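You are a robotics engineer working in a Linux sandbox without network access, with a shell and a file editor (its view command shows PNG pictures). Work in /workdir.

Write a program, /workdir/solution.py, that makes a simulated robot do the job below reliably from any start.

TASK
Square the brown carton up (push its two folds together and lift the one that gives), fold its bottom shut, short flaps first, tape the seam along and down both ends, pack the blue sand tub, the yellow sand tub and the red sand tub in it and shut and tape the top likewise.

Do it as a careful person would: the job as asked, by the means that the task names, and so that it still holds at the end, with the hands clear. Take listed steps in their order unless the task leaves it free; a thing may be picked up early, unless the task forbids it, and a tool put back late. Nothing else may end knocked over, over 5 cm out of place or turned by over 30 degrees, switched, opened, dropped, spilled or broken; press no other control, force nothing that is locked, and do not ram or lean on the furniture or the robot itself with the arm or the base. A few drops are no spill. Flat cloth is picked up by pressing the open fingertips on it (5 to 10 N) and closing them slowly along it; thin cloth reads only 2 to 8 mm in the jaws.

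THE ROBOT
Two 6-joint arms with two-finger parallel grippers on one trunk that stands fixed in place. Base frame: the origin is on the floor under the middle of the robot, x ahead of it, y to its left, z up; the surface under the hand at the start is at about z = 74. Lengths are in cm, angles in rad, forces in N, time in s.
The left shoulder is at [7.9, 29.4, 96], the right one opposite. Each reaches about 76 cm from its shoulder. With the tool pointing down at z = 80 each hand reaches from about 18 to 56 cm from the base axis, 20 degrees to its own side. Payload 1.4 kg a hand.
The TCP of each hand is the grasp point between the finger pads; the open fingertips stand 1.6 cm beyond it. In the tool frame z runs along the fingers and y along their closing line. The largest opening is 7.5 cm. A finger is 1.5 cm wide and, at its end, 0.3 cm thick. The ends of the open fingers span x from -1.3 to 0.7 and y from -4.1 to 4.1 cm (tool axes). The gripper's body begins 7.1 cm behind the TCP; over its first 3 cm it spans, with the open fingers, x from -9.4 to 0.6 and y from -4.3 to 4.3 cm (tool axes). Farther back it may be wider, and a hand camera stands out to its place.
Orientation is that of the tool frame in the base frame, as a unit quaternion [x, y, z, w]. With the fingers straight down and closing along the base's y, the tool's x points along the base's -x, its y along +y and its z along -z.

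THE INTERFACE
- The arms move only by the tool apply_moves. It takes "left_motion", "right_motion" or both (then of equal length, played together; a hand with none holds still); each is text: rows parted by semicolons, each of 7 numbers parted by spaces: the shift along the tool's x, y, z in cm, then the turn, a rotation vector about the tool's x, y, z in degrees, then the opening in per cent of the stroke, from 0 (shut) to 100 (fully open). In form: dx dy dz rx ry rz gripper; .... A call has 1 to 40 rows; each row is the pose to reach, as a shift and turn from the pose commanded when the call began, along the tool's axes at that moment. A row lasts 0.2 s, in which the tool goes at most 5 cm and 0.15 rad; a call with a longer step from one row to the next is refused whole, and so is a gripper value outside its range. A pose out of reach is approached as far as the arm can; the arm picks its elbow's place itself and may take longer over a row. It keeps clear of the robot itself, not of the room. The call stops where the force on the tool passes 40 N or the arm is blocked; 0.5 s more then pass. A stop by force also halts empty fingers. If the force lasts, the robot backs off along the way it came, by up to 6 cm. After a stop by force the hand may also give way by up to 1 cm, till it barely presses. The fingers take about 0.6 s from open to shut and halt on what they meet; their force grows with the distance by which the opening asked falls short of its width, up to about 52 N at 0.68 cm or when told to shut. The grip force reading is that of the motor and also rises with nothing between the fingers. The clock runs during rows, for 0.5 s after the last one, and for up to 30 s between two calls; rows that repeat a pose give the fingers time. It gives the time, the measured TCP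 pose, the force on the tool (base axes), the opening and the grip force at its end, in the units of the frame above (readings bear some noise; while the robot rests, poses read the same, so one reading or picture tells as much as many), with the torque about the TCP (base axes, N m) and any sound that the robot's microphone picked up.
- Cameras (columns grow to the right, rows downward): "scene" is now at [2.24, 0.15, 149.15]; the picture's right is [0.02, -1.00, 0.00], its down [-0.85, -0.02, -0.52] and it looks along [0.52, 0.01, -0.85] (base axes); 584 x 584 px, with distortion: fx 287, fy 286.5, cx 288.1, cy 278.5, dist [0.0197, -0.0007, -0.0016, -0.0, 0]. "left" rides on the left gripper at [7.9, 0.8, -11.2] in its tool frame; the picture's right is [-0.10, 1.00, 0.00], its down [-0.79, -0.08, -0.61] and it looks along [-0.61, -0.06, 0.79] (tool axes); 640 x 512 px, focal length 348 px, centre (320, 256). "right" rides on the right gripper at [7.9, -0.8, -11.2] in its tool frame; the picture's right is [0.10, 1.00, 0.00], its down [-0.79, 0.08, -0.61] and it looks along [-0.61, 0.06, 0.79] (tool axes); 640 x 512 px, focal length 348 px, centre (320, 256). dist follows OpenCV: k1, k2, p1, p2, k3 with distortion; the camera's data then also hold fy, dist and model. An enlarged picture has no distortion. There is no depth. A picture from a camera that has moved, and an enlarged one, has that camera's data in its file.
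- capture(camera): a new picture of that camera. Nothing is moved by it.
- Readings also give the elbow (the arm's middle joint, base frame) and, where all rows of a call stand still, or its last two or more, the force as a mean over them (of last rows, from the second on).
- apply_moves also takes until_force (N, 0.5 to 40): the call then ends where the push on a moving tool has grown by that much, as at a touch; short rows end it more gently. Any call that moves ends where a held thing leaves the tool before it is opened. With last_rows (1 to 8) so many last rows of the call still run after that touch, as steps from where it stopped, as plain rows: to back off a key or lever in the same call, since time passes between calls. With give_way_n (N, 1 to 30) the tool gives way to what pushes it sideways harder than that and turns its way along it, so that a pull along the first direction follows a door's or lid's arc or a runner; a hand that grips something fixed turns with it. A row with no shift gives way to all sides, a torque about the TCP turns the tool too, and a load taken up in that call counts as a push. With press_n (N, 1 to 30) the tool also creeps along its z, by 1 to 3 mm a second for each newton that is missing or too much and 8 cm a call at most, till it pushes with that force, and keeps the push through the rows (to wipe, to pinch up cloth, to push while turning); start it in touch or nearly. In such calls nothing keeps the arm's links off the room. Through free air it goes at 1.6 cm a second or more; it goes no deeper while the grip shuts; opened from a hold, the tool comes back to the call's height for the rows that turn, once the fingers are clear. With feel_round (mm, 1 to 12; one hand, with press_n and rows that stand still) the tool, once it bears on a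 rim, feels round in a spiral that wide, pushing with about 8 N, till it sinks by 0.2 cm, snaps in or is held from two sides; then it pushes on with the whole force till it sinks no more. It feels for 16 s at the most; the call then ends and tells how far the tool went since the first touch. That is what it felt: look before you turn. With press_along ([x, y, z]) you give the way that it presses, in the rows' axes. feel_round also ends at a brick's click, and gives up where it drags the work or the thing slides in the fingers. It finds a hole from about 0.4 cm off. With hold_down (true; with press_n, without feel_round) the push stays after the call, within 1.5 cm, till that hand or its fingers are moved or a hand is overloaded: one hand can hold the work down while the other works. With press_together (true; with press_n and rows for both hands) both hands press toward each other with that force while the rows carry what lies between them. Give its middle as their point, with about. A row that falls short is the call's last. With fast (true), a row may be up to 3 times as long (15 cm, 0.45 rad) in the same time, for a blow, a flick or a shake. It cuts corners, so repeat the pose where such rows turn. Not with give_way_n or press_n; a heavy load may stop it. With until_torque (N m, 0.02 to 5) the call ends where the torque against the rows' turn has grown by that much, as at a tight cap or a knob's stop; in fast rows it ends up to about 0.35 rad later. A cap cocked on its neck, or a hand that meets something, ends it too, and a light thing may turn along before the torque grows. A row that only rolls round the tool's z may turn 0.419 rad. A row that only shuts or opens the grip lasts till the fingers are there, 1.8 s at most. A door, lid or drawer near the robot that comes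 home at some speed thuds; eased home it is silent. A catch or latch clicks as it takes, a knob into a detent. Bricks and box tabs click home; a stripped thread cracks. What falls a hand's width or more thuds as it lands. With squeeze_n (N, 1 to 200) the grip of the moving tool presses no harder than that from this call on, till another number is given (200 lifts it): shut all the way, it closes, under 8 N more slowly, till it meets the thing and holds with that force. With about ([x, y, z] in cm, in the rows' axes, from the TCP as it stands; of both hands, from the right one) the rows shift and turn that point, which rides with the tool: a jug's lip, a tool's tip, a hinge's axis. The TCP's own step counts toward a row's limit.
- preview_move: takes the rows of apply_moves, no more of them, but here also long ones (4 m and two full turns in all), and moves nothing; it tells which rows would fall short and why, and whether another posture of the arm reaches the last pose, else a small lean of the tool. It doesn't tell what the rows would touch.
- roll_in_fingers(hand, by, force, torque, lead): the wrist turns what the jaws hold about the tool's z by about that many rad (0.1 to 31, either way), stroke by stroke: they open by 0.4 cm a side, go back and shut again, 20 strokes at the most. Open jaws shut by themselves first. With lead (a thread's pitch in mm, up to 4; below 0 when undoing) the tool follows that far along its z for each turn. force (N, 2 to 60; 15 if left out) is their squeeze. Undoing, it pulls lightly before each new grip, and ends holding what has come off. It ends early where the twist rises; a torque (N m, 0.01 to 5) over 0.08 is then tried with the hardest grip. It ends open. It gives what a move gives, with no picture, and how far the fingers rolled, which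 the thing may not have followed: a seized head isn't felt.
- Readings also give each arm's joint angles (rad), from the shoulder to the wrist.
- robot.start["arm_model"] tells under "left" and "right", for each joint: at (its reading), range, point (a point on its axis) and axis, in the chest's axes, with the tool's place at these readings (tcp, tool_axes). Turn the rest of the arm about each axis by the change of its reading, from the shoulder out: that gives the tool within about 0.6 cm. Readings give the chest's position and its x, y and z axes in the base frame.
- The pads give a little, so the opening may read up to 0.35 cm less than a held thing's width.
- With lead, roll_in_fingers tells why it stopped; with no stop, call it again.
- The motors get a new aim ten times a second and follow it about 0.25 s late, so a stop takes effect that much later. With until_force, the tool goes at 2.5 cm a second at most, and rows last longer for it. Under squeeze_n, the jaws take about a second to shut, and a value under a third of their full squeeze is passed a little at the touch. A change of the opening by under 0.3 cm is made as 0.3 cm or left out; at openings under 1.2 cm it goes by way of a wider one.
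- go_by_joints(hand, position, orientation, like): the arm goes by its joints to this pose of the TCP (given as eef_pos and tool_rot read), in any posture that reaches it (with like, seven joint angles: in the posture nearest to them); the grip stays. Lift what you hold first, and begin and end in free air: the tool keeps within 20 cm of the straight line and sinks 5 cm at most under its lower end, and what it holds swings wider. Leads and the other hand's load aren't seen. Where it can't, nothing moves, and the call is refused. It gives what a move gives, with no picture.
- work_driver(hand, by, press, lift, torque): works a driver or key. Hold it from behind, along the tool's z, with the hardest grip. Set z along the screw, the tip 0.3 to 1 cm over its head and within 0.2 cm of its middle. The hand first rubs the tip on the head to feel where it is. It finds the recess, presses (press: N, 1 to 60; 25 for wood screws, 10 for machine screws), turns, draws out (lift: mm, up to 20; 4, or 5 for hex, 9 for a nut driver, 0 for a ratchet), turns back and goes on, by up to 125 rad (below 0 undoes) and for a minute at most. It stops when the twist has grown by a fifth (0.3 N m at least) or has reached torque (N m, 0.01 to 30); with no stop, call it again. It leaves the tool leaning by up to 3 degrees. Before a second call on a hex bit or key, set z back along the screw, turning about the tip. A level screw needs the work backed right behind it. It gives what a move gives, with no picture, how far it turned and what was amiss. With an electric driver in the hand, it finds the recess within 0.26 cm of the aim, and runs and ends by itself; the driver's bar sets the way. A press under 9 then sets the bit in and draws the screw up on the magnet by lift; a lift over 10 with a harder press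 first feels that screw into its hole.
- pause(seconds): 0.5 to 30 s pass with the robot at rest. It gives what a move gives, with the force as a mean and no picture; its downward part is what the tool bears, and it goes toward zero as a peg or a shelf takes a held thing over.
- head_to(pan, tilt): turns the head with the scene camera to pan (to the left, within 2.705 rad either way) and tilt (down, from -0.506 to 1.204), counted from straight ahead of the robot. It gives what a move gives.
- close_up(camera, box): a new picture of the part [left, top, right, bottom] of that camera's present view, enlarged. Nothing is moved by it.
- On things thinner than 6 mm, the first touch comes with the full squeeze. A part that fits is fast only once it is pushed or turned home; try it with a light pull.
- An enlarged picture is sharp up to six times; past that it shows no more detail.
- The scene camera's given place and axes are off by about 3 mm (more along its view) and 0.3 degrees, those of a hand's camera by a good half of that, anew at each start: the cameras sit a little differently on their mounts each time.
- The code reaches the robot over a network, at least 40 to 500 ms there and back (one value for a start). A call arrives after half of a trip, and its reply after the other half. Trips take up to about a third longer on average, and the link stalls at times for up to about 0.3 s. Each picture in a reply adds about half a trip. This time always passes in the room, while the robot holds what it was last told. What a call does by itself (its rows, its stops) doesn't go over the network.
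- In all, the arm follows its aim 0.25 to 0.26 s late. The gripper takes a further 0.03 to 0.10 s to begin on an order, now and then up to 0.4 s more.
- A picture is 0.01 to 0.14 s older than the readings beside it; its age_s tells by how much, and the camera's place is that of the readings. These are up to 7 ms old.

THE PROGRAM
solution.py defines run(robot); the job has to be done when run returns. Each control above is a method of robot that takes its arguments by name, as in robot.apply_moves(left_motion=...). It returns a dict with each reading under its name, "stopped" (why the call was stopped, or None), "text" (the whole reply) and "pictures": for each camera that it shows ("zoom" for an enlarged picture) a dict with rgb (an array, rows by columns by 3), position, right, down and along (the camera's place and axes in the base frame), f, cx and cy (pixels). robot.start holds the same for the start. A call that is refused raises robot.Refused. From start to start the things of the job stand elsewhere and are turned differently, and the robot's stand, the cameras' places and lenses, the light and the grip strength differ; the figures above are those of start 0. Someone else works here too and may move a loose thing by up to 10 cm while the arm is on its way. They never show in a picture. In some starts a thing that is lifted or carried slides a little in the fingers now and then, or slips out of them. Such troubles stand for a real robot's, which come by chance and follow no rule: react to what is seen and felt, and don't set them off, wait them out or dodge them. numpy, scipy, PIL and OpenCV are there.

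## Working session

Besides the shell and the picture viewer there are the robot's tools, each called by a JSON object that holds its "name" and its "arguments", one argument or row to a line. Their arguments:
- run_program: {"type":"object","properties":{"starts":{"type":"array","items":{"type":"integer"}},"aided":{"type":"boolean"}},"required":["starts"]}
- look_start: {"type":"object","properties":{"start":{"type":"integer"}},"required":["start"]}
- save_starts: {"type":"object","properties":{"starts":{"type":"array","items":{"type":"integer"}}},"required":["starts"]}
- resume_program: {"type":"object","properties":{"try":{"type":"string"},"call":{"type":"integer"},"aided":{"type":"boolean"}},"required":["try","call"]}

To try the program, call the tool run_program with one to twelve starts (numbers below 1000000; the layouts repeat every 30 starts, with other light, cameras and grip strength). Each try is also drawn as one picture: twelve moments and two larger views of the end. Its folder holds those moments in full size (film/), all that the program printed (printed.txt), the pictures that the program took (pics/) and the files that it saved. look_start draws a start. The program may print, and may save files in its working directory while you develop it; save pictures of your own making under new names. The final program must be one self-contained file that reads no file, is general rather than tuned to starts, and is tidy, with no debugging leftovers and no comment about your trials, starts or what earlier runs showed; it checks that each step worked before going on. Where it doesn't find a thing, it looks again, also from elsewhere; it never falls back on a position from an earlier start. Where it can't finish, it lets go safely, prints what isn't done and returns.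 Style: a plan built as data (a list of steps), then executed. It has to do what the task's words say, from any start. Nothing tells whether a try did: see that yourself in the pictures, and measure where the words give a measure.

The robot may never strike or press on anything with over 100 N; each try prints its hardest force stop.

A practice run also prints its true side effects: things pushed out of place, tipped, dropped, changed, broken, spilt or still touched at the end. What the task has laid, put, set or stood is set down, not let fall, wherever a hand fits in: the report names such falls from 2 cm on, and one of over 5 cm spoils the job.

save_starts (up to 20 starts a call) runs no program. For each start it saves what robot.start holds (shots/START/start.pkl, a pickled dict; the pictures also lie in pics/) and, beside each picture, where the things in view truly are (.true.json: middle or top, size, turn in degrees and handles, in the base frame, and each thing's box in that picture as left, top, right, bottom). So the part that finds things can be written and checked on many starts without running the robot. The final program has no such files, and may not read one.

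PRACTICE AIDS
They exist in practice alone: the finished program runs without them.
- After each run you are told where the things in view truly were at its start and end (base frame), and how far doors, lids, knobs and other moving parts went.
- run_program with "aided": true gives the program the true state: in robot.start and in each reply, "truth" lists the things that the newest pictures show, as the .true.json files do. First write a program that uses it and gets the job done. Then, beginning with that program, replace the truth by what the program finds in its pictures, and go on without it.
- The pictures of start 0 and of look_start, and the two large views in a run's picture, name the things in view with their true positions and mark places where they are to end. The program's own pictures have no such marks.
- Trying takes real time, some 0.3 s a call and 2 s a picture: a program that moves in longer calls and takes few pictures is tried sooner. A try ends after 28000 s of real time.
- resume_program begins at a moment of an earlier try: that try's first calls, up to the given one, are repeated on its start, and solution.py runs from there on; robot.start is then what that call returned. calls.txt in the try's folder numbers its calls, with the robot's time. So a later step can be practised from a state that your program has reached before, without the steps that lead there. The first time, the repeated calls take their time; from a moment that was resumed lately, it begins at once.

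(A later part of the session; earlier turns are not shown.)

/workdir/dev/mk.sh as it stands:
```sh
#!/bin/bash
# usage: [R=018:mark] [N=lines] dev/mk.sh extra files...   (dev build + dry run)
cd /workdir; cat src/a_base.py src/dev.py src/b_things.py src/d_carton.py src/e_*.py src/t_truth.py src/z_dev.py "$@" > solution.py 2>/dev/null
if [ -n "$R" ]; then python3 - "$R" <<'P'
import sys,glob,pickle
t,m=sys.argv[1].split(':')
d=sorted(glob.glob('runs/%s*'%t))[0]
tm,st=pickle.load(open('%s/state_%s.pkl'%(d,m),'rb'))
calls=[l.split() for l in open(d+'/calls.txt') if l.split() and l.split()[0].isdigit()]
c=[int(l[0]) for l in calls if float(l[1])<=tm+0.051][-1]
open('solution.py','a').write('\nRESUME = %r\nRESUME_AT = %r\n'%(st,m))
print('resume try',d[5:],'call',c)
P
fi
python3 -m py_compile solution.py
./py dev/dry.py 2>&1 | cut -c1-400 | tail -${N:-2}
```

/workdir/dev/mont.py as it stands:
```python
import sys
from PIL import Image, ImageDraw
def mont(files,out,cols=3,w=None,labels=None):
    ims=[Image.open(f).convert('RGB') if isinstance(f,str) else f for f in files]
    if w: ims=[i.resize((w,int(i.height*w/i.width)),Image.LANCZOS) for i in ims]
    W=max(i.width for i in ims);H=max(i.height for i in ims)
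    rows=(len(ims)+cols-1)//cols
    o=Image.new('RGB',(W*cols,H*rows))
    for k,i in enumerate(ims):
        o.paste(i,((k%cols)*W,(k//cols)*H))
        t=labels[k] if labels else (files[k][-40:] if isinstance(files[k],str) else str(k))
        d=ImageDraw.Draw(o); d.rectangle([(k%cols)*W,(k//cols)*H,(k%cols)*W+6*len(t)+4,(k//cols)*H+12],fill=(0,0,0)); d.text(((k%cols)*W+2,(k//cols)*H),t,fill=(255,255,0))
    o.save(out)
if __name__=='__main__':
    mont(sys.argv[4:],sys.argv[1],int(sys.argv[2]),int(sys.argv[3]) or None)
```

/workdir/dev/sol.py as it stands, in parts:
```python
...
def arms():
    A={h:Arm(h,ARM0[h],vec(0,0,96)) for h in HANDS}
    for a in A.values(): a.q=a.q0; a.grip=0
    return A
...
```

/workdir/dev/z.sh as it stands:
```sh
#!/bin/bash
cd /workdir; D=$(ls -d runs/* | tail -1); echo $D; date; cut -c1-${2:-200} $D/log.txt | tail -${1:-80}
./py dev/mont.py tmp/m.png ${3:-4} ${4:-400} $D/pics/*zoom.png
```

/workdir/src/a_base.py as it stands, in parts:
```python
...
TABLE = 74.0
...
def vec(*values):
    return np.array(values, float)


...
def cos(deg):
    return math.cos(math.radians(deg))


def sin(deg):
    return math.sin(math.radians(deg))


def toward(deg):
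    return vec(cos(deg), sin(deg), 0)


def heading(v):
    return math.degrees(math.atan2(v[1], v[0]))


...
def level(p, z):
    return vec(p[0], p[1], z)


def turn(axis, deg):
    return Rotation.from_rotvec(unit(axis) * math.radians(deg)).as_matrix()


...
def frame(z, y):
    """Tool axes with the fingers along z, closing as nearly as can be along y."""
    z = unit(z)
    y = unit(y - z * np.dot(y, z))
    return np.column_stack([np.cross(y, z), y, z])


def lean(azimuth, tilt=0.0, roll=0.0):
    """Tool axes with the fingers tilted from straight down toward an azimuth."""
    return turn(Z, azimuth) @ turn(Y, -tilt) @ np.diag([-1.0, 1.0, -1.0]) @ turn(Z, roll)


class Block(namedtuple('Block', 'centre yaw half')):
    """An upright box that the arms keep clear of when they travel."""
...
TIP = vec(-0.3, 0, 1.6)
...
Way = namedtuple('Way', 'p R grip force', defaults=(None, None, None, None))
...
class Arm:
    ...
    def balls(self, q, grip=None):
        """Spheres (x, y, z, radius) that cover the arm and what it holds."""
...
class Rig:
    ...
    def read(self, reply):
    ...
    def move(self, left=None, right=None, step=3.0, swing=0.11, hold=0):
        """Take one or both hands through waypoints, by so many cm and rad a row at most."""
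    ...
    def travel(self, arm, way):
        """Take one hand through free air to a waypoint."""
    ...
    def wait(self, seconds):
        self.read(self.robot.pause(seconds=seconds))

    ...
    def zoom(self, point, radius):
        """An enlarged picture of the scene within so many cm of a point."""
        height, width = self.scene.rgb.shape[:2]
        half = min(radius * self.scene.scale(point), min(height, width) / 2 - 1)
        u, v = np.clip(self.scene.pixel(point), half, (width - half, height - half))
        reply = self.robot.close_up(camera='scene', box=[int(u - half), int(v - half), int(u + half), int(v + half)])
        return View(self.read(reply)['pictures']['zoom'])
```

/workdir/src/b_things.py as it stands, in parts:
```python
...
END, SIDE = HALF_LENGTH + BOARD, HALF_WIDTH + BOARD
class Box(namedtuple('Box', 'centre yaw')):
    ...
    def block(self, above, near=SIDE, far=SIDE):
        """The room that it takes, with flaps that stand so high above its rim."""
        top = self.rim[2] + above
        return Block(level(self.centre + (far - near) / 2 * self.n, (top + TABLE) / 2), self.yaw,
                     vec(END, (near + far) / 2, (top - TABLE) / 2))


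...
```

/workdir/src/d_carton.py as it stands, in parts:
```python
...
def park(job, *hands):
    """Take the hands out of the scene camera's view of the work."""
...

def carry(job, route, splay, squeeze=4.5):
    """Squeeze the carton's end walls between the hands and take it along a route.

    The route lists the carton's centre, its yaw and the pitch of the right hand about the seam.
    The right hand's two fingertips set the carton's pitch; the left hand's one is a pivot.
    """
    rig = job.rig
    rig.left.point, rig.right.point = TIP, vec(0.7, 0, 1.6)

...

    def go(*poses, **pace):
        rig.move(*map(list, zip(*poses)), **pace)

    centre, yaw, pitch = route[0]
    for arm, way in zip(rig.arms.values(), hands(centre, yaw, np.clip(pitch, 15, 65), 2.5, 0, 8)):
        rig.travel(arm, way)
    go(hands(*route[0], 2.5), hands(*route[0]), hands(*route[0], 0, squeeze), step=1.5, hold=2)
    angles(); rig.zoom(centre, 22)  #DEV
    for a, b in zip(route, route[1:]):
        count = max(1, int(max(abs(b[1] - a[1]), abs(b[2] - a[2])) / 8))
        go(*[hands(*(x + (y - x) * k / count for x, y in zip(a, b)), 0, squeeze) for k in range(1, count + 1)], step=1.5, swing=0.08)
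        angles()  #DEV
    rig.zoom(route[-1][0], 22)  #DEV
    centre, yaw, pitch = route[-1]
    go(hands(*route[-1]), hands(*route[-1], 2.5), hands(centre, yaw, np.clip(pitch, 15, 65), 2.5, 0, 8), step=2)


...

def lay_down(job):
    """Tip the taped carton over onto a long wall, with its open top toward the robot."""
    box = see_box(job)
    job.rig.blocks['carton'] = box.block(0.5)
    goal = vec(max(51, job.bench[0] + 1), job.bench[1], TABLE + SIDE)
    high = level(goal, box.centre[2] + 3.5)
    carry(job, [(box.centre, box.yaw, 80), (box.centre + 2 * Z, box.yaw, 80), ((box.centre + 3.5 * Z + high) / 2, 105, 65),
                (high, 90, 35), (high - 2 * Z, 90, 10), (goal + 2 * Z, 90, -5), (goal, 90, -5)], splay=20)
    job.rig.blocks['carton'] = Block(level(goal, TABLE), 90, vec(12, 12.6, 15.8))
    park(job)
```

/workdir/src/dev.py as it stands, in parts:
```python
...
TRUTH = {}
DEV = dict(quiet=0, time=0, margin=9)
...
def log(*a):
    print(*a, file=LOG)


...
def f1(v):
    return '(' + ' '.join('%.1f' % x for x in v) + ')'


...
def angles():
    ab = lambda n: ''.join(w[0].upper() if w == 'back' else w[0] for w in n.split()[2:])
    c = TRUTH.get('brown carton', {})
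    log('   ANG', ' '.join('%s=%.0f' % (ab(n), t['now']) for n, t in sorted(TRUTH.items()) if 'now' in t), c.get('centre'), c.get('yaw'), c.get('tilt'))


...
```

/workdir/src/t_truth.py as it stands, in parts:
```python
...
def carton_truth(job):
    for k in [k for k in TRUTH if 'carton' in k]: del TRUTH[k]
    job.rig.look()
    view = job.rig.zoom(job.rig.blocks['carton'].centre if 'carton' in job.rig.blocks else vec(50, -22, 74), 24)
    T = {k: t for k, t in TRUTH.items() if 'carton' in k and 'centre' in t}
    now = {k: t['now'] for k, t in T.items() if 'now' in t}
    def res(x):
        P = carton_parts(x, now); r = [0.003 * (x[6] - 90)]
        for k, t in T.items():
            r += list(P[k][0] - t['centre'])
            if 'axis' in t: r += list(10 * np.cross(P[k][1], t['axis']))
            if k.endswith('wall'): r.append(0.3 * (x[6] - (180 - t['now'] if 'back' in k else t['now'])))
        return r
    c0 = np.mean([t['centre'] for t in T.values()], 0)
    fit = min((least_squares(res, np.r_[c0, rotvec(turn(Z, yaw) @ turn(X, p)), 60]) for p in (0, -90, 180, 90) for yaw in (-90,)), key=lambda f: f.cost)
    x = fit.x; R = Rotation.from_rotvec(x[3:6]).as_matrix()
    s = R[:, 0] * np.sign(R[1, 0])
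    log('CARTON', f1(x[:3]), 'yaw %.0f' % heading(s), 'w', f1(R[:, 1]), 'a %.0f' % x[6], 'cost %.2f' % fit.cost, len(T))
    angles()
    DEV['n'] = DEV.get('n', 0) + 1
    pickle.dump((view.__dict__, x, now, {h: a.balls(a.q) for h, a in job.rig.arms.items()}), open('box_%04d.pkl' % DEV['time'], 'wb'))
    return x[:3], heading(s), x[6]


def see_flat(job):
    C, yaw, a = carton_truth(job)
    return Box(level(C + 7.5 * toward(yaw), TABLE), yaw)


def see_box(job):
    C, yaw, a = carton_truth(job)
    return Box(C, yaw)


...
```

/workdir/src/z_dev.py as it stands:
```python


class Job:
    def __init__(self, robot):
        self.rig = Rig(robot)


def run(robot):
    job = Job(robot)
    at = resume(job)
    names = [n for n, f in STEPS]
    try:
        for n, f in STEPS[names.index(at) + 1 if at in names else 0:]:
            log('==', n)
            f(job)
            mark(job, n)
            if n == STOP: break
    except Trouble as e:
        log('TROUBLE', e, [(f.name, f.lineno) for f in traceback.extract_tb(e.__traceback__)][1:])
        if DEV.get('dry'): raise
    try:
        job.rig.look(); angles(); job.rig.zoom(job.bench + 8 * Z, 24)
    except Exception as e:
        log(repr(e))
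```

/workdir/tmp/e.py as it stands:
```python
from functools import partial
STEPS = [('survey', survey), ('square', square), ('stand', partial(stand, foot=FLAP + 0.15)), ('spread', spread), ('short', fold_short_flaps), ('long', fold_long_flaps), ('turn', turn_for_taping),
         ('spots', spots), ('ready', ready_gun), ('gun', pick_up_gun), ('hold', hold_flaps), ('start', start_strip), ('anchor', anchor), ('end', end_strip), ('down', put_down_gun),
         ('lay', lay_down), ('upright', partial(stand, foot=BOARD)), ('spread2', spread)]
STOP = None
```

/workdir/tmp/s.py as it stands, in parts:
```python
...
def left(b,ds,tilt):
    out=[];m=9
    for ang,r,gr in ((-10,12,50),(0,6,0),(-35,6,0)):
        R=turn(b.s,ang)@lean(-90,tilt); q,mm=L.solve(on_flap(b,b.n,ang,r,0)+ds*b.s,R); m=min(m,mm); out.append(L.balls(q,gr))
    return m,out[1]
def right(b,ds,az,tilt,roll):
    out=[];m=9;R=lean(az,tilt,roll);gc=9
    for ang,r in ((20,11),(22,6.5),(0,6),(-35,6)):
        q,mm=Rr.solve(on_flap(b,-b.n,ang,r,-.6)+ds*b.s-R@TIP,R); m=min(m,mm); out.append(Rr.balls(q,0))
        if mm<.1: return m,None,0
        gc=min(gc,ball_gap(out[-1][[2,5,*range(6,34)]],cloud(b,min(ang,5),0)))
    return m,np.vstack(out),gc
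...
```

{"name": "resume_program", "arguments": {
  "try": "043_start28",
  "call": 144,
  "aided": true
}}

```text
start 28: the program ran to its end; ended at 541 s after 31 calls; force stops 0; side effects: none; picture: runs/044_start28/film.png
truly, at the start (base frame, cm): brown carton middle [51.5, -16.0, 74.2], turned -90.0 degrees; blue sand tub middle [49.5, 13.7, 76.5], turned -109.0 degrees; brown carton inside top [47.0, -16.0, 81.8], turned -90.0 degrees; yellow sand tub middle [52.3, 4.3, 76.5], turned -71.0 degrees; red sand tub middle [58.5, 12.0, 76.5], turned -102.0 degrees; brown carton left bottom flap middle [43.0, -12.5, 74.8], turned to 0.0 degrees (shut 90.0, open 0.0); brown carton front bottom flap middle [42.6, -16.0, 74.2], turned to 0.0 degrees (shut 90.0, open 0.0); brown carton back bottom flap middle [42.6, -31.0, 75.1], turned to 0.0 degrees (shut 90.0, open 0.0); brown carton left wall middle [51.5, -12.5, 74.8], turned to 2.0 degrees (shut 90.0, open 0.0); brown carton back wall middle [51.5, -31.0, 75.1], turned to 178.0 degrees (shut 90.0, open 0.0); brown carton left top flap middle [60.0, -12.5, 74.8], turned to 0.0 degrees (shut 90.0, open 0.0); brown carton front top flap middle [60.4, -16.0, 74.2], turned to 0.0 degrees (shut 90.0, open 0.0); folded yellow t-shirt middle [51.8, 35.8, 77.1], turned -89.0 degrees; folded yellow t-shirt middle [52.9, 35.1, 75.0], turned -91.0 degrees; brown carton back top flap middle [60.4, -31.0, 75.1], turned to 0.0 degrees (shut 90.0, open 0.0); order tray middle [53.5, 9.0, 74.6], turned -90.0 degrees
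truly, at the end (base frame, cm): brown carton middle [51.5, -19.6, 86.6], turned -87.0 degrees; blue sand tub middle [49.5, 13.7, 76.5], turned -109.0 degrees; brown carton inside top [59.2, -19.1, 91.1], turned -87.0 degrees; yellow sand tub middle [52.3, 4.3, 76.5], turned -71.0 degrees; red sand tub middle [58.5, 12.0, 76.5], turned -102.0 degrees; folded yellow t-shirt middle [51.8, 35.8, 77.1], turned -89.0 degrees; red tape gun middle [51.1, -47.5, 76.9], turned 52.0 degrees; folded yellow t-shirt middle [52.9, 35.1, 75.0], turned -91.0 degrees
truly, parts that move: brown carton left bottom flap turns from 90 (shut) to 0 (open) degrees: 0 at the start, 0 to 90.1 on the way, 89.9 at the end; brown carton front bottom flap turns from 90 (shut) to 0 (open) degrees: 0 at the start, 0 to 90.4 on the way, 90.2 at the end; brown carton back bottom flap turns from 90 (shut) to 0 (open) degrees: 0 at the start, 0 to 90.3 on the way, 90.1 at the end; brown carton left wall turns from 90 (shut) to 0 (open) degrees: 2 at the start, 2 to 88.9 on the way, 88.9 at the end; brown carton back wall turns from 90 (shut) to 0 (open) degrees: 178 at the start, 91.1 to 178 on the way, 91.1 at the end; brown carton left top flap turns from 90 (shut) to 0 (open) degrees: 0 at the start, 0 to 0 on the way, -0 at the end; brown carton front top flap turns from 90 (shut) to 0 (open) degrees: 0 at the start, -3 to 1.3 on the way, 1.1 at the end; brown carton back top flap turns from 90 (shut) to 0 (open) degrees: 0 at the start, 0 to 0.1 on the way, 0.1 at the end
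```

```bash
cd /workdir && dev/z.sh 60 200 3 450
```

```text
runs/044_start28
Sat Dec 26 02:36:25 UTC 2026
== lay
CARTON (49.4 -20.5 86.6) yaw 132 w (-0.0 -0.0 -1.0) a 89 cost 0.02 7
   ANG fbf=90 ftf=1 lbf=90 lw=89 rbf=91 rw=89 [43.6, -25.6, 86.6] -48.0 90
t482 l (35.4 -6.6 92.3) e(0.1 0.2 0.2) w0.0 
t489 r (55.6 -37.4 89.8) e(-0.2 -0.1 -0.2) w4.9 
t492 l (41.5 -11.9 86.6) e(0.3 -0.3 0.7) F(3.0 -3.3 0.0) w0.0 r (57.1 -28.9 86.6) e(-0.1 0.2 -0.3) F(-3.0 3.3 0.0) w4.9 
   ANG Bbf=90 Btf=0 Bw=91 fbf=90 ftf=1 lbf=90 ltf=-0 lw=89 rbf=91 rw=89 [43.7, -25.7, 86.7] -47.0 90
t494 l (41.5 -11.9 88.6) e(0.2 -0.2 -0.3) F(3.0 -3.3 0.0) w0.0 r (57.1 -28.9 88.6) e(-0.3 0.3 -0.5) F(-3.0 3.3 0.0) w4.9 
   ANG Bbf=90 Btf=0 Bw=91 fbf=90 ftf=1 lbf=90 ltf=-0 lw=89 rbf=91 rw=89 [43.9, -25.5, 86.9] -45.0 90
t496 l (47.2 -9.2 90.1) e(0.1 -0.4 0.6) F(1.2 -4.3 0.0) w0.0 r (53.1 -31.5 90.1) e(-0.2 0.5 -0.4) F(-1.2 4.3 0.0) w4.9 
   ANG Bbf=90 Btf=0 Bw=91 fbf=90 ftf=1 lbf=90 ltf=-0 lw=89 rbf=91 rw=89 [43.3, -22.2, 87.9] -72.0 90
t499 l (51.0 -8.8 90.1) e(-0.0 -0.4 0.4) F(-0.0 -4.5 0.0) w0.0 r (51.0 -31.8 90.1) e(-0.2 0.5 -0.0) F(0.0 4.5 0.0) w4.9 
   ANG Bbf=90 Btf=0 Bw=91 fbf=90 ftf=1 lbf=90 ltf=-0 lw=89 rbf=91 rw=89 [43.2, -19.9, 87.8] -89.0 90
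t501 l (51.0 -8.8 88.1) e(0.2 -0.1 0.9) F(-0.0 -4.5 0.0) w0.0 r (51.0 -31.8 88.1) e(0.2 0.8 1.2) F(0.0 4.5 0.0) w4.9 
   ANG Bbf=90 Btf=0 Bw=91 fbf=90 ftf=0 lbf=90 ltf=-0 lw=89 rbf=91 rw=89 [43.6, -19.8, 86.9] -88.0 90
t503 l (51.0 -8.8 83.8) e(0.4 -0.5 1.1) F(-0.0 -4.5 0.0) w0.0 r (51.0 -31.8 83.8) e(0.1 0.5 0.4) F(0.0 4.5 0.0) w4.9 
   ANG Bbf=90 Btf=0 Bw=91 fbf=90 ftf=1 lbf=90 ltf=-0 lw=89 rbf=90 rw=89 [43.6, -20.2, 86.6] -89.0 90
t504 l (51.0 -8.8 81.8) e(0.3 -0.5 1.3) F(-0.0 -4.5 0.0) w0.0 r (51.0 -31.8 81.8) e(-0.0 0.5 0.4) F(0.0 4.5 0.0) w4.9 
   ANG Bbf=90 Btf=0 Bw=91 fbf=90 ftf=1 lbf=90 ltf=-0 lw=89 rbf=90 rw=89 [43.6, -20.1, 86.6] -89.0 90
t507 l (50.0 -0.7 87.5) e(0.1 -0.0 -0.4) w0.0 r (49.1 -37.1 89.1) e(0.1 -0.0 -0.3) w4.9 
t513 l (22.0 42.0 97.0) e(0.1 -0.1 0.0) w0.0 
t516 r (20.0 -50.0 97.0) e(0.3 -0.2 -0.1) w4.9 
MARK lay 516.5
== upright
CARTON (51.3 -20.1 86.6) yaw 91 w (-0.0 -0.0 -1.0) a 89 cost 0.01 6
   ANG fbf=90 ftf=1 rbf=90 rtf=-0 rw=89 [43.6, -20.1, 86.6] -89.0 90
t522 r (36.8 -25.4 98.3) e(0.1 -0.1 0.1) w7.5 
t524 r (41.5 -25.3 97.0) e(0.0 -0.1 0.2) w7.5 
t525 r (41.5 -25.3 97.0) e(-0.0 -0.0 0.2) w0.0 
t528 r (41.0 -25.5 99.6) e(-0.0 -0.1 0.2) w0.0 
t532 r (51.4 -25.5 89.4) e(2.1 0.6 3.7) w0.0 
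t533 r (51.4 -25.5 89.4) e(3.4 0.5 4.9) w4.5 
t535 r (48.8 -25.5 94.9) e(0.5 0.2 0.5) w4.5 
t539 r (20.0 -50.0 97.0) e(0.4 0.1 -0.2) w4.5 
MARK upright 539.2
== spread2
CARTON (52.2 -22.6 79.6) yaw 143 w (-0.6 -0.7 0.2) a 90 cost 0.00 1
   ANG  [51.5, -19.6, 86.6] -87.0 90
UNREACHABLE travel left [ 41.2 -26.5  96.4] [1.16 1.33 0.03 0.85 2.09 0.18] -0.034
TROUBLE the left hand cannot reach its place [('spread', 645), ('travel', 375)]
   ANG  [51.5, -19.6, 86.6] -87.0 90
```

View /workdir/tmp/m.png

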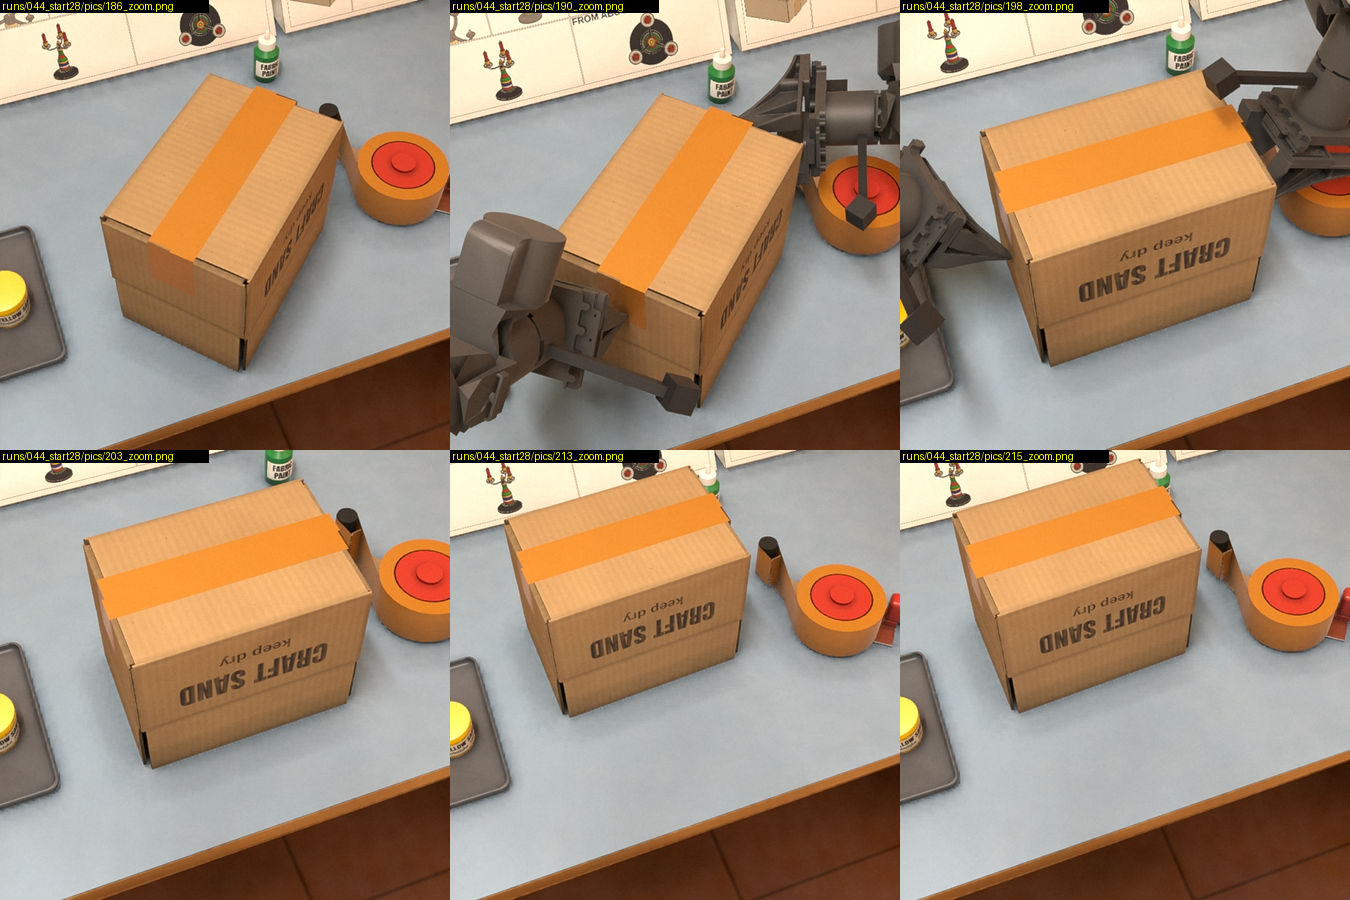

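```bash
cd /workdir && ls runs/044_start28/film; ./py dev/mont.py tmp/m.png 3 560 runs/044_start28/film/0[1-6]*
```

```text
00_407s.png
01_430s.png
02_460s.png
03_460s.png
04_474s.png
05_474s.png
06_501s.png
07_517s.png
08_539s.png
09_539s.png
10_540s.png
11_541s.png
```

View /workdir/tmp/m.png

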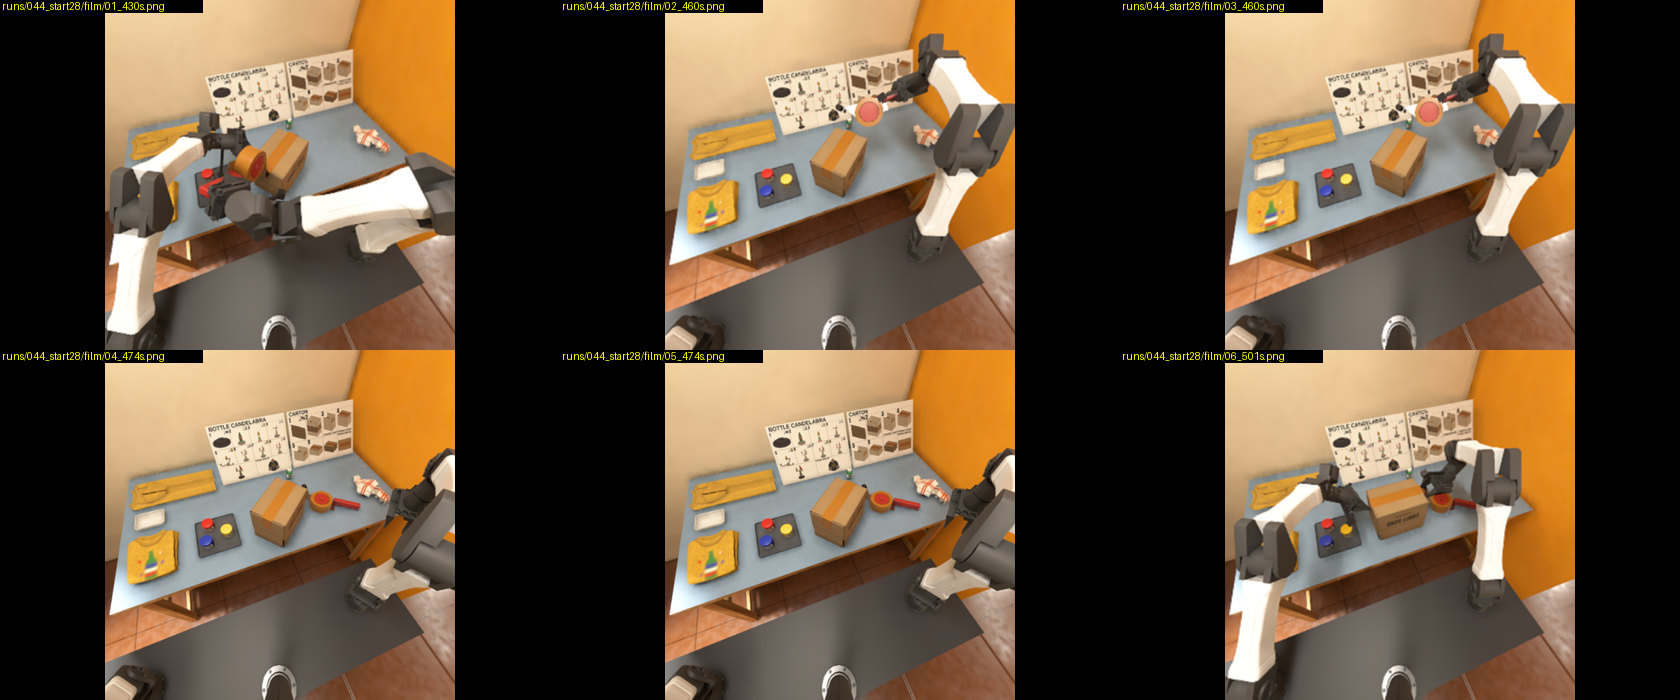

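```bash
cd /workdir && python3 - <<'E'
s=open('src/t_truth.py').read()
s=s.replace("""    T = {k: t for k, t in TRUTH.items() if 'carton' in k and 'centre' in t}
""","""    x, now = carton_fit()
    angles()
    pickle.dump((view.__dict__, x, now, {h: a.balls(a.q) for h, a in job.rig.arms.items()}), open('box_%04d.pkl' % DEV['time'], 'wb'))
    R = Rotation.from_rotvec(x[3:6]).as_matrix()
    return x[:3], heading(R[:, 0] * np.sign(R[1, 0])), x[6]


def carton_fit():
    if DEV.get('dry'): return
    T = {k: t for k, t in TRUTH.items() if 'carton' in k and 'centre' in t}
""")
a=s.index("    log('CARTON', f1(x[:3])"); b=s.index("def see_flat")
s=s[:a]+"""    log('   CARTON', f1(x[:3]), 'yaw %.0f roll %.0f' % (heading(s), math.degrees(math.asin(s[2]))), 'pitch %.0f' % math.degrees(math.atan2(R[:, 1] @ toward(heading(s) - 90), R[2, 1])), 'a %.0f' % x[6], 'cost %.2f' % fit.cost, len(T))
    return x, now


"""+s[b:]
open('src/t_truth.py','w').write(s)
open('tmp/x.py','w').write('''
def test(job):
    rig = job.rig
    box = see_box(job)
    rig.blocks['carton'] = box.block(0.5)
    rig.left.point, rig.right.point = TIP, vec(0.7, 0, 1.6)
    splay = 20
    def hands(centre, yaw, pitch, gap=0.0, push=0.0, back=0.0):
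        s = toward(yaw)
        R_left = lean(yaw - 170, 45, -90)
        R_right = turn(s, -pitch) @ frame(sin(splay) * s - cos(splay) * Z, toward(yaw - 90))
        return (Way(centre + (END + 0.35 + gap) * s - back * R_left[:, 2], R_left, 0, -push * s),
                Way(centre - (END + gap) * s - back * R_right[:, 2], R_right, 65, push * s))
    def go(*poses, **pace):
        rig.move(*map(list, zip(*poses)), **pace)
    for arm, way in zip(rig.arms.values(), hands(box.centre, box.yaw, 60, 2.5, 0, 8)):
        rig.travel(arm, way)
    for dz, pitch, F in ((0, 60, 4.5), (0, 60, 8), (-2.5, 40, 4.5), (-2.5, 40, 8)):
        carton_fit()
        x, now = carton_fit() or (np.r_[box.centre], 0)
        c = level(x[:3], box.centre[2]) + dz * Z
        log('--- test', dz, pitch, F)
        go(hands(c, box.yaw, pitch, 2), hands(c, box.yaw, pitch), hands(c, box.yaw, pitch, 0, F), step=1.5, hold=2); carton_fit()
        go(hands(c + 4 * Z, box.yaw, pitch, 0, F), step=1); carton_fit()
        rig.wait(5); carton_fit()
        go(hands(c + 4 * Z, box.yaw, pitch - 20, 0, F), step=1, swing=0.08); carton_fit()
        go(hands(c + 4 * Z, box.yaw, pitch, 0, F), hands(c, box.yaw, pitch, 0, F), step=1, swing=0.08); carton_fit()
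        go(hands(c, box.yaw, pitch), hands(c, box.yaw, pitch, 2), step=1.5)
STEPS = [('down', None), ('test', test)]
STOP = None
''')
E
R=043:down N=3 dev/mk.sh tmp/x.py
```

```text
resume try 043_start28 call 144
UNREACHABLE right [ 55.8 -29.4  88.2] [-0.24  1.49  0.03  1.54  1.01  0.64] -0.035
TROUBLE the right hand cannot reach its place [('test', 1094), ('go', 1083), ('move', 294), ('commands', 310)]
DRY FAIL Trouble('the right hand cannot reach its place') [('run', 1059), ('test', 1094), ('go', 1083), ('move', 294), ('commands', 310)]
```

{"name": "resume_program", "arguments": {
  "try": "043_start28",
  "call": 144,
  "aided": true
}}

```text
start 28: the program ran to its end; ended at 522 s after 17 calls; force stops 0; side effects: sand carton right is still touched; sand carton left is still touched; picture: runs/045_start28/film.png
truly, at the start (base frame, cm): brown carton middle [51.5, -16.0, 74.2], turned -90.0 degrees; blue sand tub middle [49.5, 13.7, 76.5], turned -109.0 degrees; brown carton inside top [47.0, -16.0, 81.8], turned -90.0 degrees; yellow sand tub middle [52.3, 4.3, 76.5], turned -71.0 degrees; red sand tub middle [58.5, 12.0, 76.5], turned -102.0 degrees; brown carton left bottom flap middle [43.0, -12.5, 74.8], turned to 0.0 degrees (shut 90.0, open 0.0); brown carton front bottom flap middle [42.6, -16.0, 74.2], turned to 0.0 degrees (shut 90.0, open 0.0); brown carton back bottom flap middle [42.6, -31.0, 75.1], turned to 0.0 degrees (shut 90.0, open 0.0); brown carton left wall middle [51.5, -12.5, 74.8], turned to 2.0 degrees (shut 90.0, open 0.0); brown carton back wall middle [51.5, -31.0, 75.1], turned to 178.0 degrees (shut 90.0, open 0.0); brown carton left top flap middle [60.0, -12.5, 74.8], turned to 0.0 degrees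 (shut 90.0, open 0.0); brown carton front top flap middle [60.4, -16.0, 74.2], turned to 0.0 degrees (shut 90.0, open 0.0); folded yellow t-shirt middle [51.8, 35.8, 77.1], turned -89.0 degrees; folded yellow t-shirt middle [52.9, 35.1, 75.0], turned -91.0 degrees; brown carton back top flap middle [60.4, -31.0, 75.1], turned to 0.0 degrees (shut 90.0, open 0.0); order tray middle [53.5, 9.0, 74.6], turned -90.0 degrees
truly, at the end (base frame, cm): brown carton middle [44.2, -25.9, 90.2], turned -43.0 degrees; brown carton inside top [50.1, -19.9, 93.0], turned -43.0 degrees; red sand tub middle [58.5, 12.0, 76.5], turned -102.0 degrees; brown carton left wall middle [41.3, -12.8, 89.4], turned to 88.9 degrees (shut 90.0, open 0.0); brown carton right wall middle [57.5, -28.1, 87.9], turned to 88.9 degrees (shut 90.0, open 0.0); brown carton left bottom flap middle [44.8, -15.0, 93.7], turned to 89.9 degrees (shut 90.0, open 0.0); brown carton left top flap middle [39.7, -13.6, 81.1], turned to -0.0 degrees (shut 90.0, open 0.0); brown carton right top flap middle [55.9, -29.0, 79.6], turned to -0.0 degrees (shut 90.0, open 0.0); brown carton front bottom flap middle [47.6, -22.6, 94.4], turned to 90.2 degrees (shut 90.0, open 0.0); brown carton back bottom flap middle [53.0, -17.2, 92.8], turned to 90.1 degrees (shut 90.0, open 0.0); brown carton back wall middle [54.6, -15.0, 87.1], turned to 91.1 degrees (shut 90.0, open 0.0); brown carton front top flap middle [42.6, -26.7, 81.5], turned to 1.0 degrees (shut 90.0, open 0.0); red tape gun middle [51.1, -47.5, 76.9], turned 52.0 degrees; green fabric paint middle [78.0, -37.0, 77.9], turned -90.0 degrees; order tray middle [53.5, 9.0, 74.6], turned -90.0 degrees; candelabra leaflet middle [94.4, -20.5, 87.3], turned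 -90.0 degrees
truly, parts that move: brown carton left bottom flap turns from 90 (shut) to 0 (open) degrees: 0 at the start, 0 to 90 on the way, 89.9 at the end; brown carton front bottom flap turns from 90 (shut) to 0 (open) degrees: 0 at the start, 0 to 90.3 on the way, 90.2 at the end; brown carton back bottom flap turns from 90 (shut) to 0 (open) degrees: 0 at the start, 0 to 90.3 on the way, 90.1 at the end; brown carton left wall turns from 90 (shut) to 0 (open) degrees: 2 at the start, 2 to 88.9 on the way, 88.9 at the end; brown carton back wall turns from 90 (shut) to 0 (open) degrees: 178 at the start, 91.1 to 178 on the way, 91.1 at the end; brown carton left top flap turns from 90 (shut) to 0 (open) degrees: 0 at the start, 0 to 0 on the way, -0 at the end; brown carton front top flap turns from 90 (shut) to 0 (open) degrees: 0 at the start, 0 to 1.1 on the way, 1 at the end; brown carton back top flap turns from 90 (shut) to 0 (open) degrees: 0 at the start, 0 to 0.1 on the way, 0.1 at the end
```

```bash
cd /workdir && dev/z.sh 80 200 3 450 | uniq
```

```text
runs/045_start28
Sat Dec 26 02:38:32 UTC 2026
== test
   CARTON (49.4 -20.5 86.6) yaw 132 roll -0 pitch -180 a 89 cost 0.02 7
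   ANG fbf=90 ftf=1 lbf=90 lw=89 rbf=91 rw=89 [43.6, -25.6, 86.6] -48.0 90
t482 l (35.4 -6.6 92.3) e(0.1 0.2 0.2) w0.0 
t489 r (56.9 -37.8 89.8) e(-0.1 -0.2 0.0) w4.9 
   CARTON (49.4 -20.5 86.6) yaw 132 roll -0 pitch -180 a 89 cost 0.03 11
--- test 0 60 4.5
t493 l (41.5 -11.9 86.6) e(0.3 -0.4 0.6) F(3.0 -3.3 0.0) w0.0 r (57.1 -28.9 86.6) e(0.0 0.3 0.1) F(-3.0 3.3 0.0) w4.9 
   CARTON (49.5 -20.4 86.6) yaw 134 roll -0 pitch 180 a 89 cost 0.02 11
t495 l (41.5 -11.9 90.6) e(0.1 -0.4 -0.1) F(3.0 -3.3 0.0) w0.0 r (57.1 -28.9 90.6) e(-0.1 0.5 -0.4) F(-3.0 3.3 0.0) w4.9 
   CARTON (49.4 -20.0 87.6) yaw 134 roll 6 pitch 180 a 89 cost 0.03 11
   CARTON (49.4 -20.0 87.6) yaw 134 roll 6 pitch -180 a 89 cost 0.02 11
t504 l (41.5 -11.9 90.6) e(0.1 -0.2 -0.1) F(3.0 -3.3 0.0) w0.0 r (57.1 -28.9 90.6) e(0.5 -0.3 0.8) F(-3.0 3.3 0.0) w4.9 
   CARTON (49.1 -20.2 87.6) yaw 133 roll 5 pitch 180 a 89 cost 0.03 11
t507 l (41.5 -11.9 86.6) e(0.5 -0.8 1.4) F(3.0 -3.3 0.0) w0.0 r (57.1 -28.9 86.6) e(0.8 0.4 2.3) F(-3.0 3.3 0.0) w4.9 
   CARTON (49.8 -20.9 86.6) yaw 134 roll -0 pitch -180 a 89 cost 0.02 11
t509 l (40.2 -10.4 86.6) e(-0.0 -0.1 -0.1) w0.0 r (58.4 -30.4 86.6) e(0.1 0.1 0.3) w4.9 
   CARTON (49.7 -20.8 86.6) yaw 134 roll 0 pitch 180 a 89 cost 0.02 11
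--- test 0 60 8
t512 l (41.8 -12.1 86.6) e(0.4 -0.3 0.9) F(5.4 -5.9 0.0) w0.0 r (57.3 -29.1 86.6) e(-0.2 0.2 0.2) F(-5.4 5.9 0.0) w4.9 
   CARTON (49.6 -20.8 86.7) yaw 135 roll 1 pitch 180 a 89 cost 0.04 11
t514 l (41.8 -12.1 90.6) e(0.1 -0.1 -0.5) F(5.4 -5.9 0.0) w0.0 r (57.3 -29.1 90.6) e(-0.5 0.5 -0.6) F(-5.4 5.9 0.0) w4.9 
   CARTON (49.3 -20.4 88.6) yaw 136 roll 4 pitch -169 a 89 cost 0.04 11
   CARTON (49.4 -20.4 88.6) yaw 136 roll 4 pitch -168 a 89 cost 0.03 11
TROUBLE a move was refused: row 5 steps farther than a row can; nothing moved [('test', 1094), ('go', 1083), ('move', 294), ('play', 327)]
   ANG Bbf=90 Btf=0 Bw=91 fbf=90 ftf=1 lbf=90 ltf=-0 lw=89 rbf=91 rw=89 [44.2, -25.9, 90.2] -43.0 101
```

```bash
cd /workdir && grep -A22 '== turn' runs/041_start28/log.txt | cut -c1-170
```

```text
== turn
CARTON (43.8 -19.4 86.6) yaw 81 w (0.0 0.0 -1.0) a 89 cost 0.02 8
   ANG Bbf=53 Bw=91 fbf=53 ftf=1 rbf=91 rtf=-0 rw=89 [36.3, -18.0, 86.6] -99.0 90
t314 l (46.1 0.3 92.3) e(0.1 0.2 0.0) w0.0 
t317 r (34.7 -34.4 90.4) e(0.2 0.0 0.0) w4.9 
t321 l (45.8 -7.8 86.6) e(-0.3 -0.4 0.3) F(-0.7 -4.4 0.0) w0.0 r (42.0 -30.6 86.6) e(-0.1 0.3 0.1) F(0.7 4.4 0.0) w4.9 
   ANG Bbf=53 Btf=2 Bw=91 fbf=53 ftf=1 lbf=88 ltf=-0 lw=89 rbf=91 rtf=-0 rw=89 [36.4, -17.7, 86.6] -99.0 90
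t322 l (45.8 -7.8 87.6) e(-0.4 -0.4 -0.3) F(-0.7 -4.4 0.0) w0.0 r (42.0 -30.6 87.6) e(-0.3 0.5 -0.1) F(0.7 4.4 0.0) w4.9 
   ANG Bbf=53 Btf=2 Bw=91 fbf=53 ftf=1 lbf=88 ltf=-0 lw=89 rbf=91 rtf=-0 rw=89 [36.6, -17.8, 86.8] -98.0 90
t326 l (40.8 -11.8 87.6) e(0.3 -0.1 -0.2) F(2.8 -3.5 0.0) w0.0 r (55.0 -29.9 87.6) e(-0.4 0.2 -0.0) F(-2.8 3.5 0.0) w4.9 
   ANG Bbf=53 Btf=1 Bw=91 fbf=53 ftf=1 lbf=88 ltf=-0 lw=89 rbf=91 rtf=-0 rw=89 [42.2, -25.0, 86.7] -52.0 90
t327 l (40.8 -11.8 86.4) e(0.4 -0.3 0.9) F(2.8 -3.5 0.0) w0.0 r (55.0 -29.9 86.4) e(-0.2 0.1 0.2) F(-2.8 3.5 0.0) w4.9 
   ANG Bbf=53 Btf=1 Bw=91 fbf=53 ftf=1 lbf=88 ltf=-0 lw=89 rbf=91 rtf=-0 rw=89 [42.5, -25.2, 86.6] -51.0 90
t330 l (35.1 -6.0 92.1) e(0.1 -0.1 -0.0) w0.0 r (52.9 -37.9 90.2) e(0.0 -0.1 0.0) w4.9 
t337 l (22.0 42.0 97.0) e(0.1 -0.0 0.0) w0.0 
t342 r (20.0 -50.0 97.0) e(0.2 -0.1 0.0) w4.9 
MARK turn 342.1
   ANG Bbf=53 Btf=1 Bw=91 fbf=53 ftf=1 lbf=88 ltf=-0 lw=89 rbf=91 rtf=-0 rw=89 [42.5, -25.2, 86.6] -51.0 90
```

```bash
cd /workdir && python3 - <<'E'
s=open('src/d_carton.py').read()
s=s.replace("def carry(job, route, splay, squeeze=4.5):","def carry(job, route, splay, squeeze=6.0):")
s=s.replace("    angles(); rig.zoom(centre, 22)  #DEV","    carton_fit(); rig.zoom(centre, 22)  #DEV").replace("step=1.5, swing=0.08)\n        angles()  #DEV","step=1.5, swing=0.08)\n        carton_fit()  #DEV")
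a=s.index("def lay_down(job):")
s=s[:a]+'''def lay_down(job):
    """Tip the taped carton over onto a long wall, with its open top toward the robot.

    It is held beside the slippery tape and off its middle, so that its own weight swings it round.
    """
    box = see_box(job)
    job.rig.blocks['carton'] = box.block(0.5)
    goal = vec(max(51, job.bench[0] + 1), job.bench[1], TABLE + SIDE)
    start, end = box.centre - 4.2 * box.n - Z, goal + 4.2 * Z - X
    high = level(end, 93)
    carry(job, [(start, box.yaw, 80), (start + 3 * Z, box.yaw, 75), ((start + 5 * Z + high) / 2, 105, 55),
                (high, 90, 35), (high - 2 * Z, 90, 12), (end + 2 * Z, 90, 0), (end, 90, -3)], splay=20)
    job.rig.blocks['carton'] = Block(level(goal, TABLE), 90, vec(12, 12.6, 15.8))
    park(job)
'''
open('src/d_carton.py','w').write(s)
E
R=043:down N=60 dev/mk.sh tmp/e.py | grep -v '^t'
```

```text
resume try 043_start28 call 144
== lay
   margin 0.12 ('r', [-0.49, 1.02, 1.4, 0.3, 0.15, 0.48], '(53.8 -35.6 85.9)')
== upright
   margin 0.14 
== spread2
   arms gap 2.7 7/2
   margin 0.38 
DRY OK arms gap 2.7 time 88 cpu 1.2
```

{"name": "resume_program", "arguments": {
  "try": "043_start28",
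  "call": 144,
  "aided": true
}}

```text
start 28: the program ran to its end; ended at 484 s after 6 calls; force stops 0; side effects: none; picture: runs/046_start28/film.png
truly, at the start (base frame, cm): brown carton middle [51.5, -16.0, 74.2], turned -90.0 degrees; blue sand tub middle [49.5, 13.7, 76.5], turned -109.0 degrees; brown carton inside top [47.0, -16.0, 81.8], turned -90.0 degrees; yellow sand tub middle [52.3, 4.3, 76.5], turned -71.0 degrees; red sand tub middle [58.5, 12.0, 76.5], turned -102.0 degrees; brown carton left bottom flap middle [43.0, -12.5, 74.8], turned to 0.0 degrees (shut 90.0, open 0.0); brown carton front bottom flap middle [42.6, -16.0, 74.2], turned to 0.0 degrees (shut 90.0, open 0.0); brown carton back bottom flap middle [42.6, -31.0, 75.1], turned to 0.0 degrees (shut 90.0, open 0.0); brown carton left wall middle [51.5, -12.5, 74.8], turned to 2.0 degrees (shut 90.0, open 0.0); brown carton back wall middle [51.5, -31.0, 75.1], turned to 178.0 degrees (shut 90.0, open 0.0); brown carton left top flap middle [60.0, -12.5, 74.8], turned to 0.0 degrees (shut 90.0, open 0.0); brown carton front top flap middle [60.4, -16.0, 74.2], turned to 0.0 degrees (shut 90.0, open 0.0); folded yellow t-shirt middle [51.8, 35.8, 77.1], turned -89.0 degrees; folded yellow t-shirt middle [52.9, 35.1, 75.0], turned -91.0 degrees; brown carton back top flap middle [60.4, -31.0, 75.1], turned to 0.0 degrees (shut 90.0, open 0.0); order tray middle [53.5, 9.0, 74.6], turned -90.0 degrees
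truly, at the end (base frame, cm): brown carton middle [43.6, -25.6, 86.6], turned -48.0 degrees; blue sand tub middle [49.5, 13.7, 76.5], turned -109.0 degrees; brown carton inside top [49.3, -20.4, 91.1], turned -48.0 degrees; yellow sand tub middle [52.3, 4.3, 76.5], turned -71.0 degrees; red sand tub middle [58.5, 12.0, 76.5], turned -102.0 degrees; brown carton left wall middle [41.9, -12.3, 86.6], turned to 88.9 degrees (shut 90.0, open 0.0); brown carton left bottom flap middle [44.4, -15.1, 91.3], turned to 90.0 degrees (shut 90.0, open 0.0); brown carton left top flap middle [41.9, -12.3, 78.2], turned to -0.0 degrees (shut 90.0, open 0.0); brown carton front bottom flap middle [46.5, -23.0, 91.7], turned to 90.3 degrees (shut 90.0, open 0.0); brown carton back bottom flap middle [52.3, -18.0, 91.7], turned to 90.3 degrees (shut 90.0, open 0.0); brown carton back wall middle [55.2, -15.4, 86.6], turned to 91.1 degrees (shut 90.0, open 0.0); brown carton front top flap middle [43.7, -25.6, 77.8], turned to 1.1 degrees (shut 90.0, open 0.0); brown carton right bottom flap middle [54.4, -25.9, 91.3], turned to 90.8 degrees (shut 90.0, open 0.0); brown carton right wall middle [57.0, -28.8, 86.6], turned to 88.9 degrees (shut 90.0, open 0.0); order tray middle [53.5, 9.0, 74.6], turned -90.0 degrees; brown carton right top flap middle [56.9, -28.8, 78.2], turned to -0.0 degrees (shut 90.0, open 0.0)
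truly, parts that move: brown carton left bottom flap turns from 90 (shut) to 0 (open) degrees: 0 at the start, 0 to 90 on the way, 90 at the end; brown carton front bottom flap turns from 90 (shut) to 0 (open) degrees: 0 at the start, 0 to 90.3 on the way, 90.3 at the end; brown carton back bottom flap turns from 90 (shut) to 0 (open) degrees: 0 at the start, 0 to 90.3 on the way, 90.3 at the end; brown carton left wall turns from 90 (shut) to 0 (open) degrees: 2 at the start, 2 to 88.9 on the way, 88.9 at the end; brown carton back wall turns from 90 (shut) to 0 (open) degrees: 178 at the start, 91.1 to 178 on the way, 91.1 at the end; brown carton left top flap turns from 90 (shut) to 0 (open) degrees: 0 at the start, 0 to 0 on the way, -0 at the end; brown carton front top flap turns from 90 (shut) to 0 (open) degrees: 0 at the start, 0 to 1.1 on the way, 1.1 at the end; brown carton back top flap turns from 90 (shut) to 0 (open) degrees: 0 at the start, 0 to 0.1 on the way, 0.1 at the end
```

```bash
cd /workdir && dev/z.sh 80 200 3 450 | uniq
```

```text
runs/046_start28
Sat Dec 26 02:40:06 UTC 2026
== lay
   CARTON (49.4 -20.5 86.6) yaw 132 roll -0 pitch -180 a 89 cost 0.02 7
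   ANG fbf=90 ftf=1 lbf=90 lw=89 rbf=91 rw=89 [43.6, -25.6, 86.6] -48.0 90
t483 l (32.3 -9.4 91.3) e(0.1 -0.1 0.4) w0.0 
UNREACHABLE travel right [ 52.5 -40.2  88.8] [-0.58  1.33  0.47  1.54  0.4  -0.1 ] -0.032
TROUBLE the right hand cannot reach its place [('lay_down', 765), ('carry', 729), ('travel', 375)]
   ANG Bbf=90 Btf=0 Bw=91 fbf=90 ftf=1 lbf=90 ltf=-0 lw=89 rbf=91 rw=89 [43.6, -25.6, 86.6] -48.0 90
```

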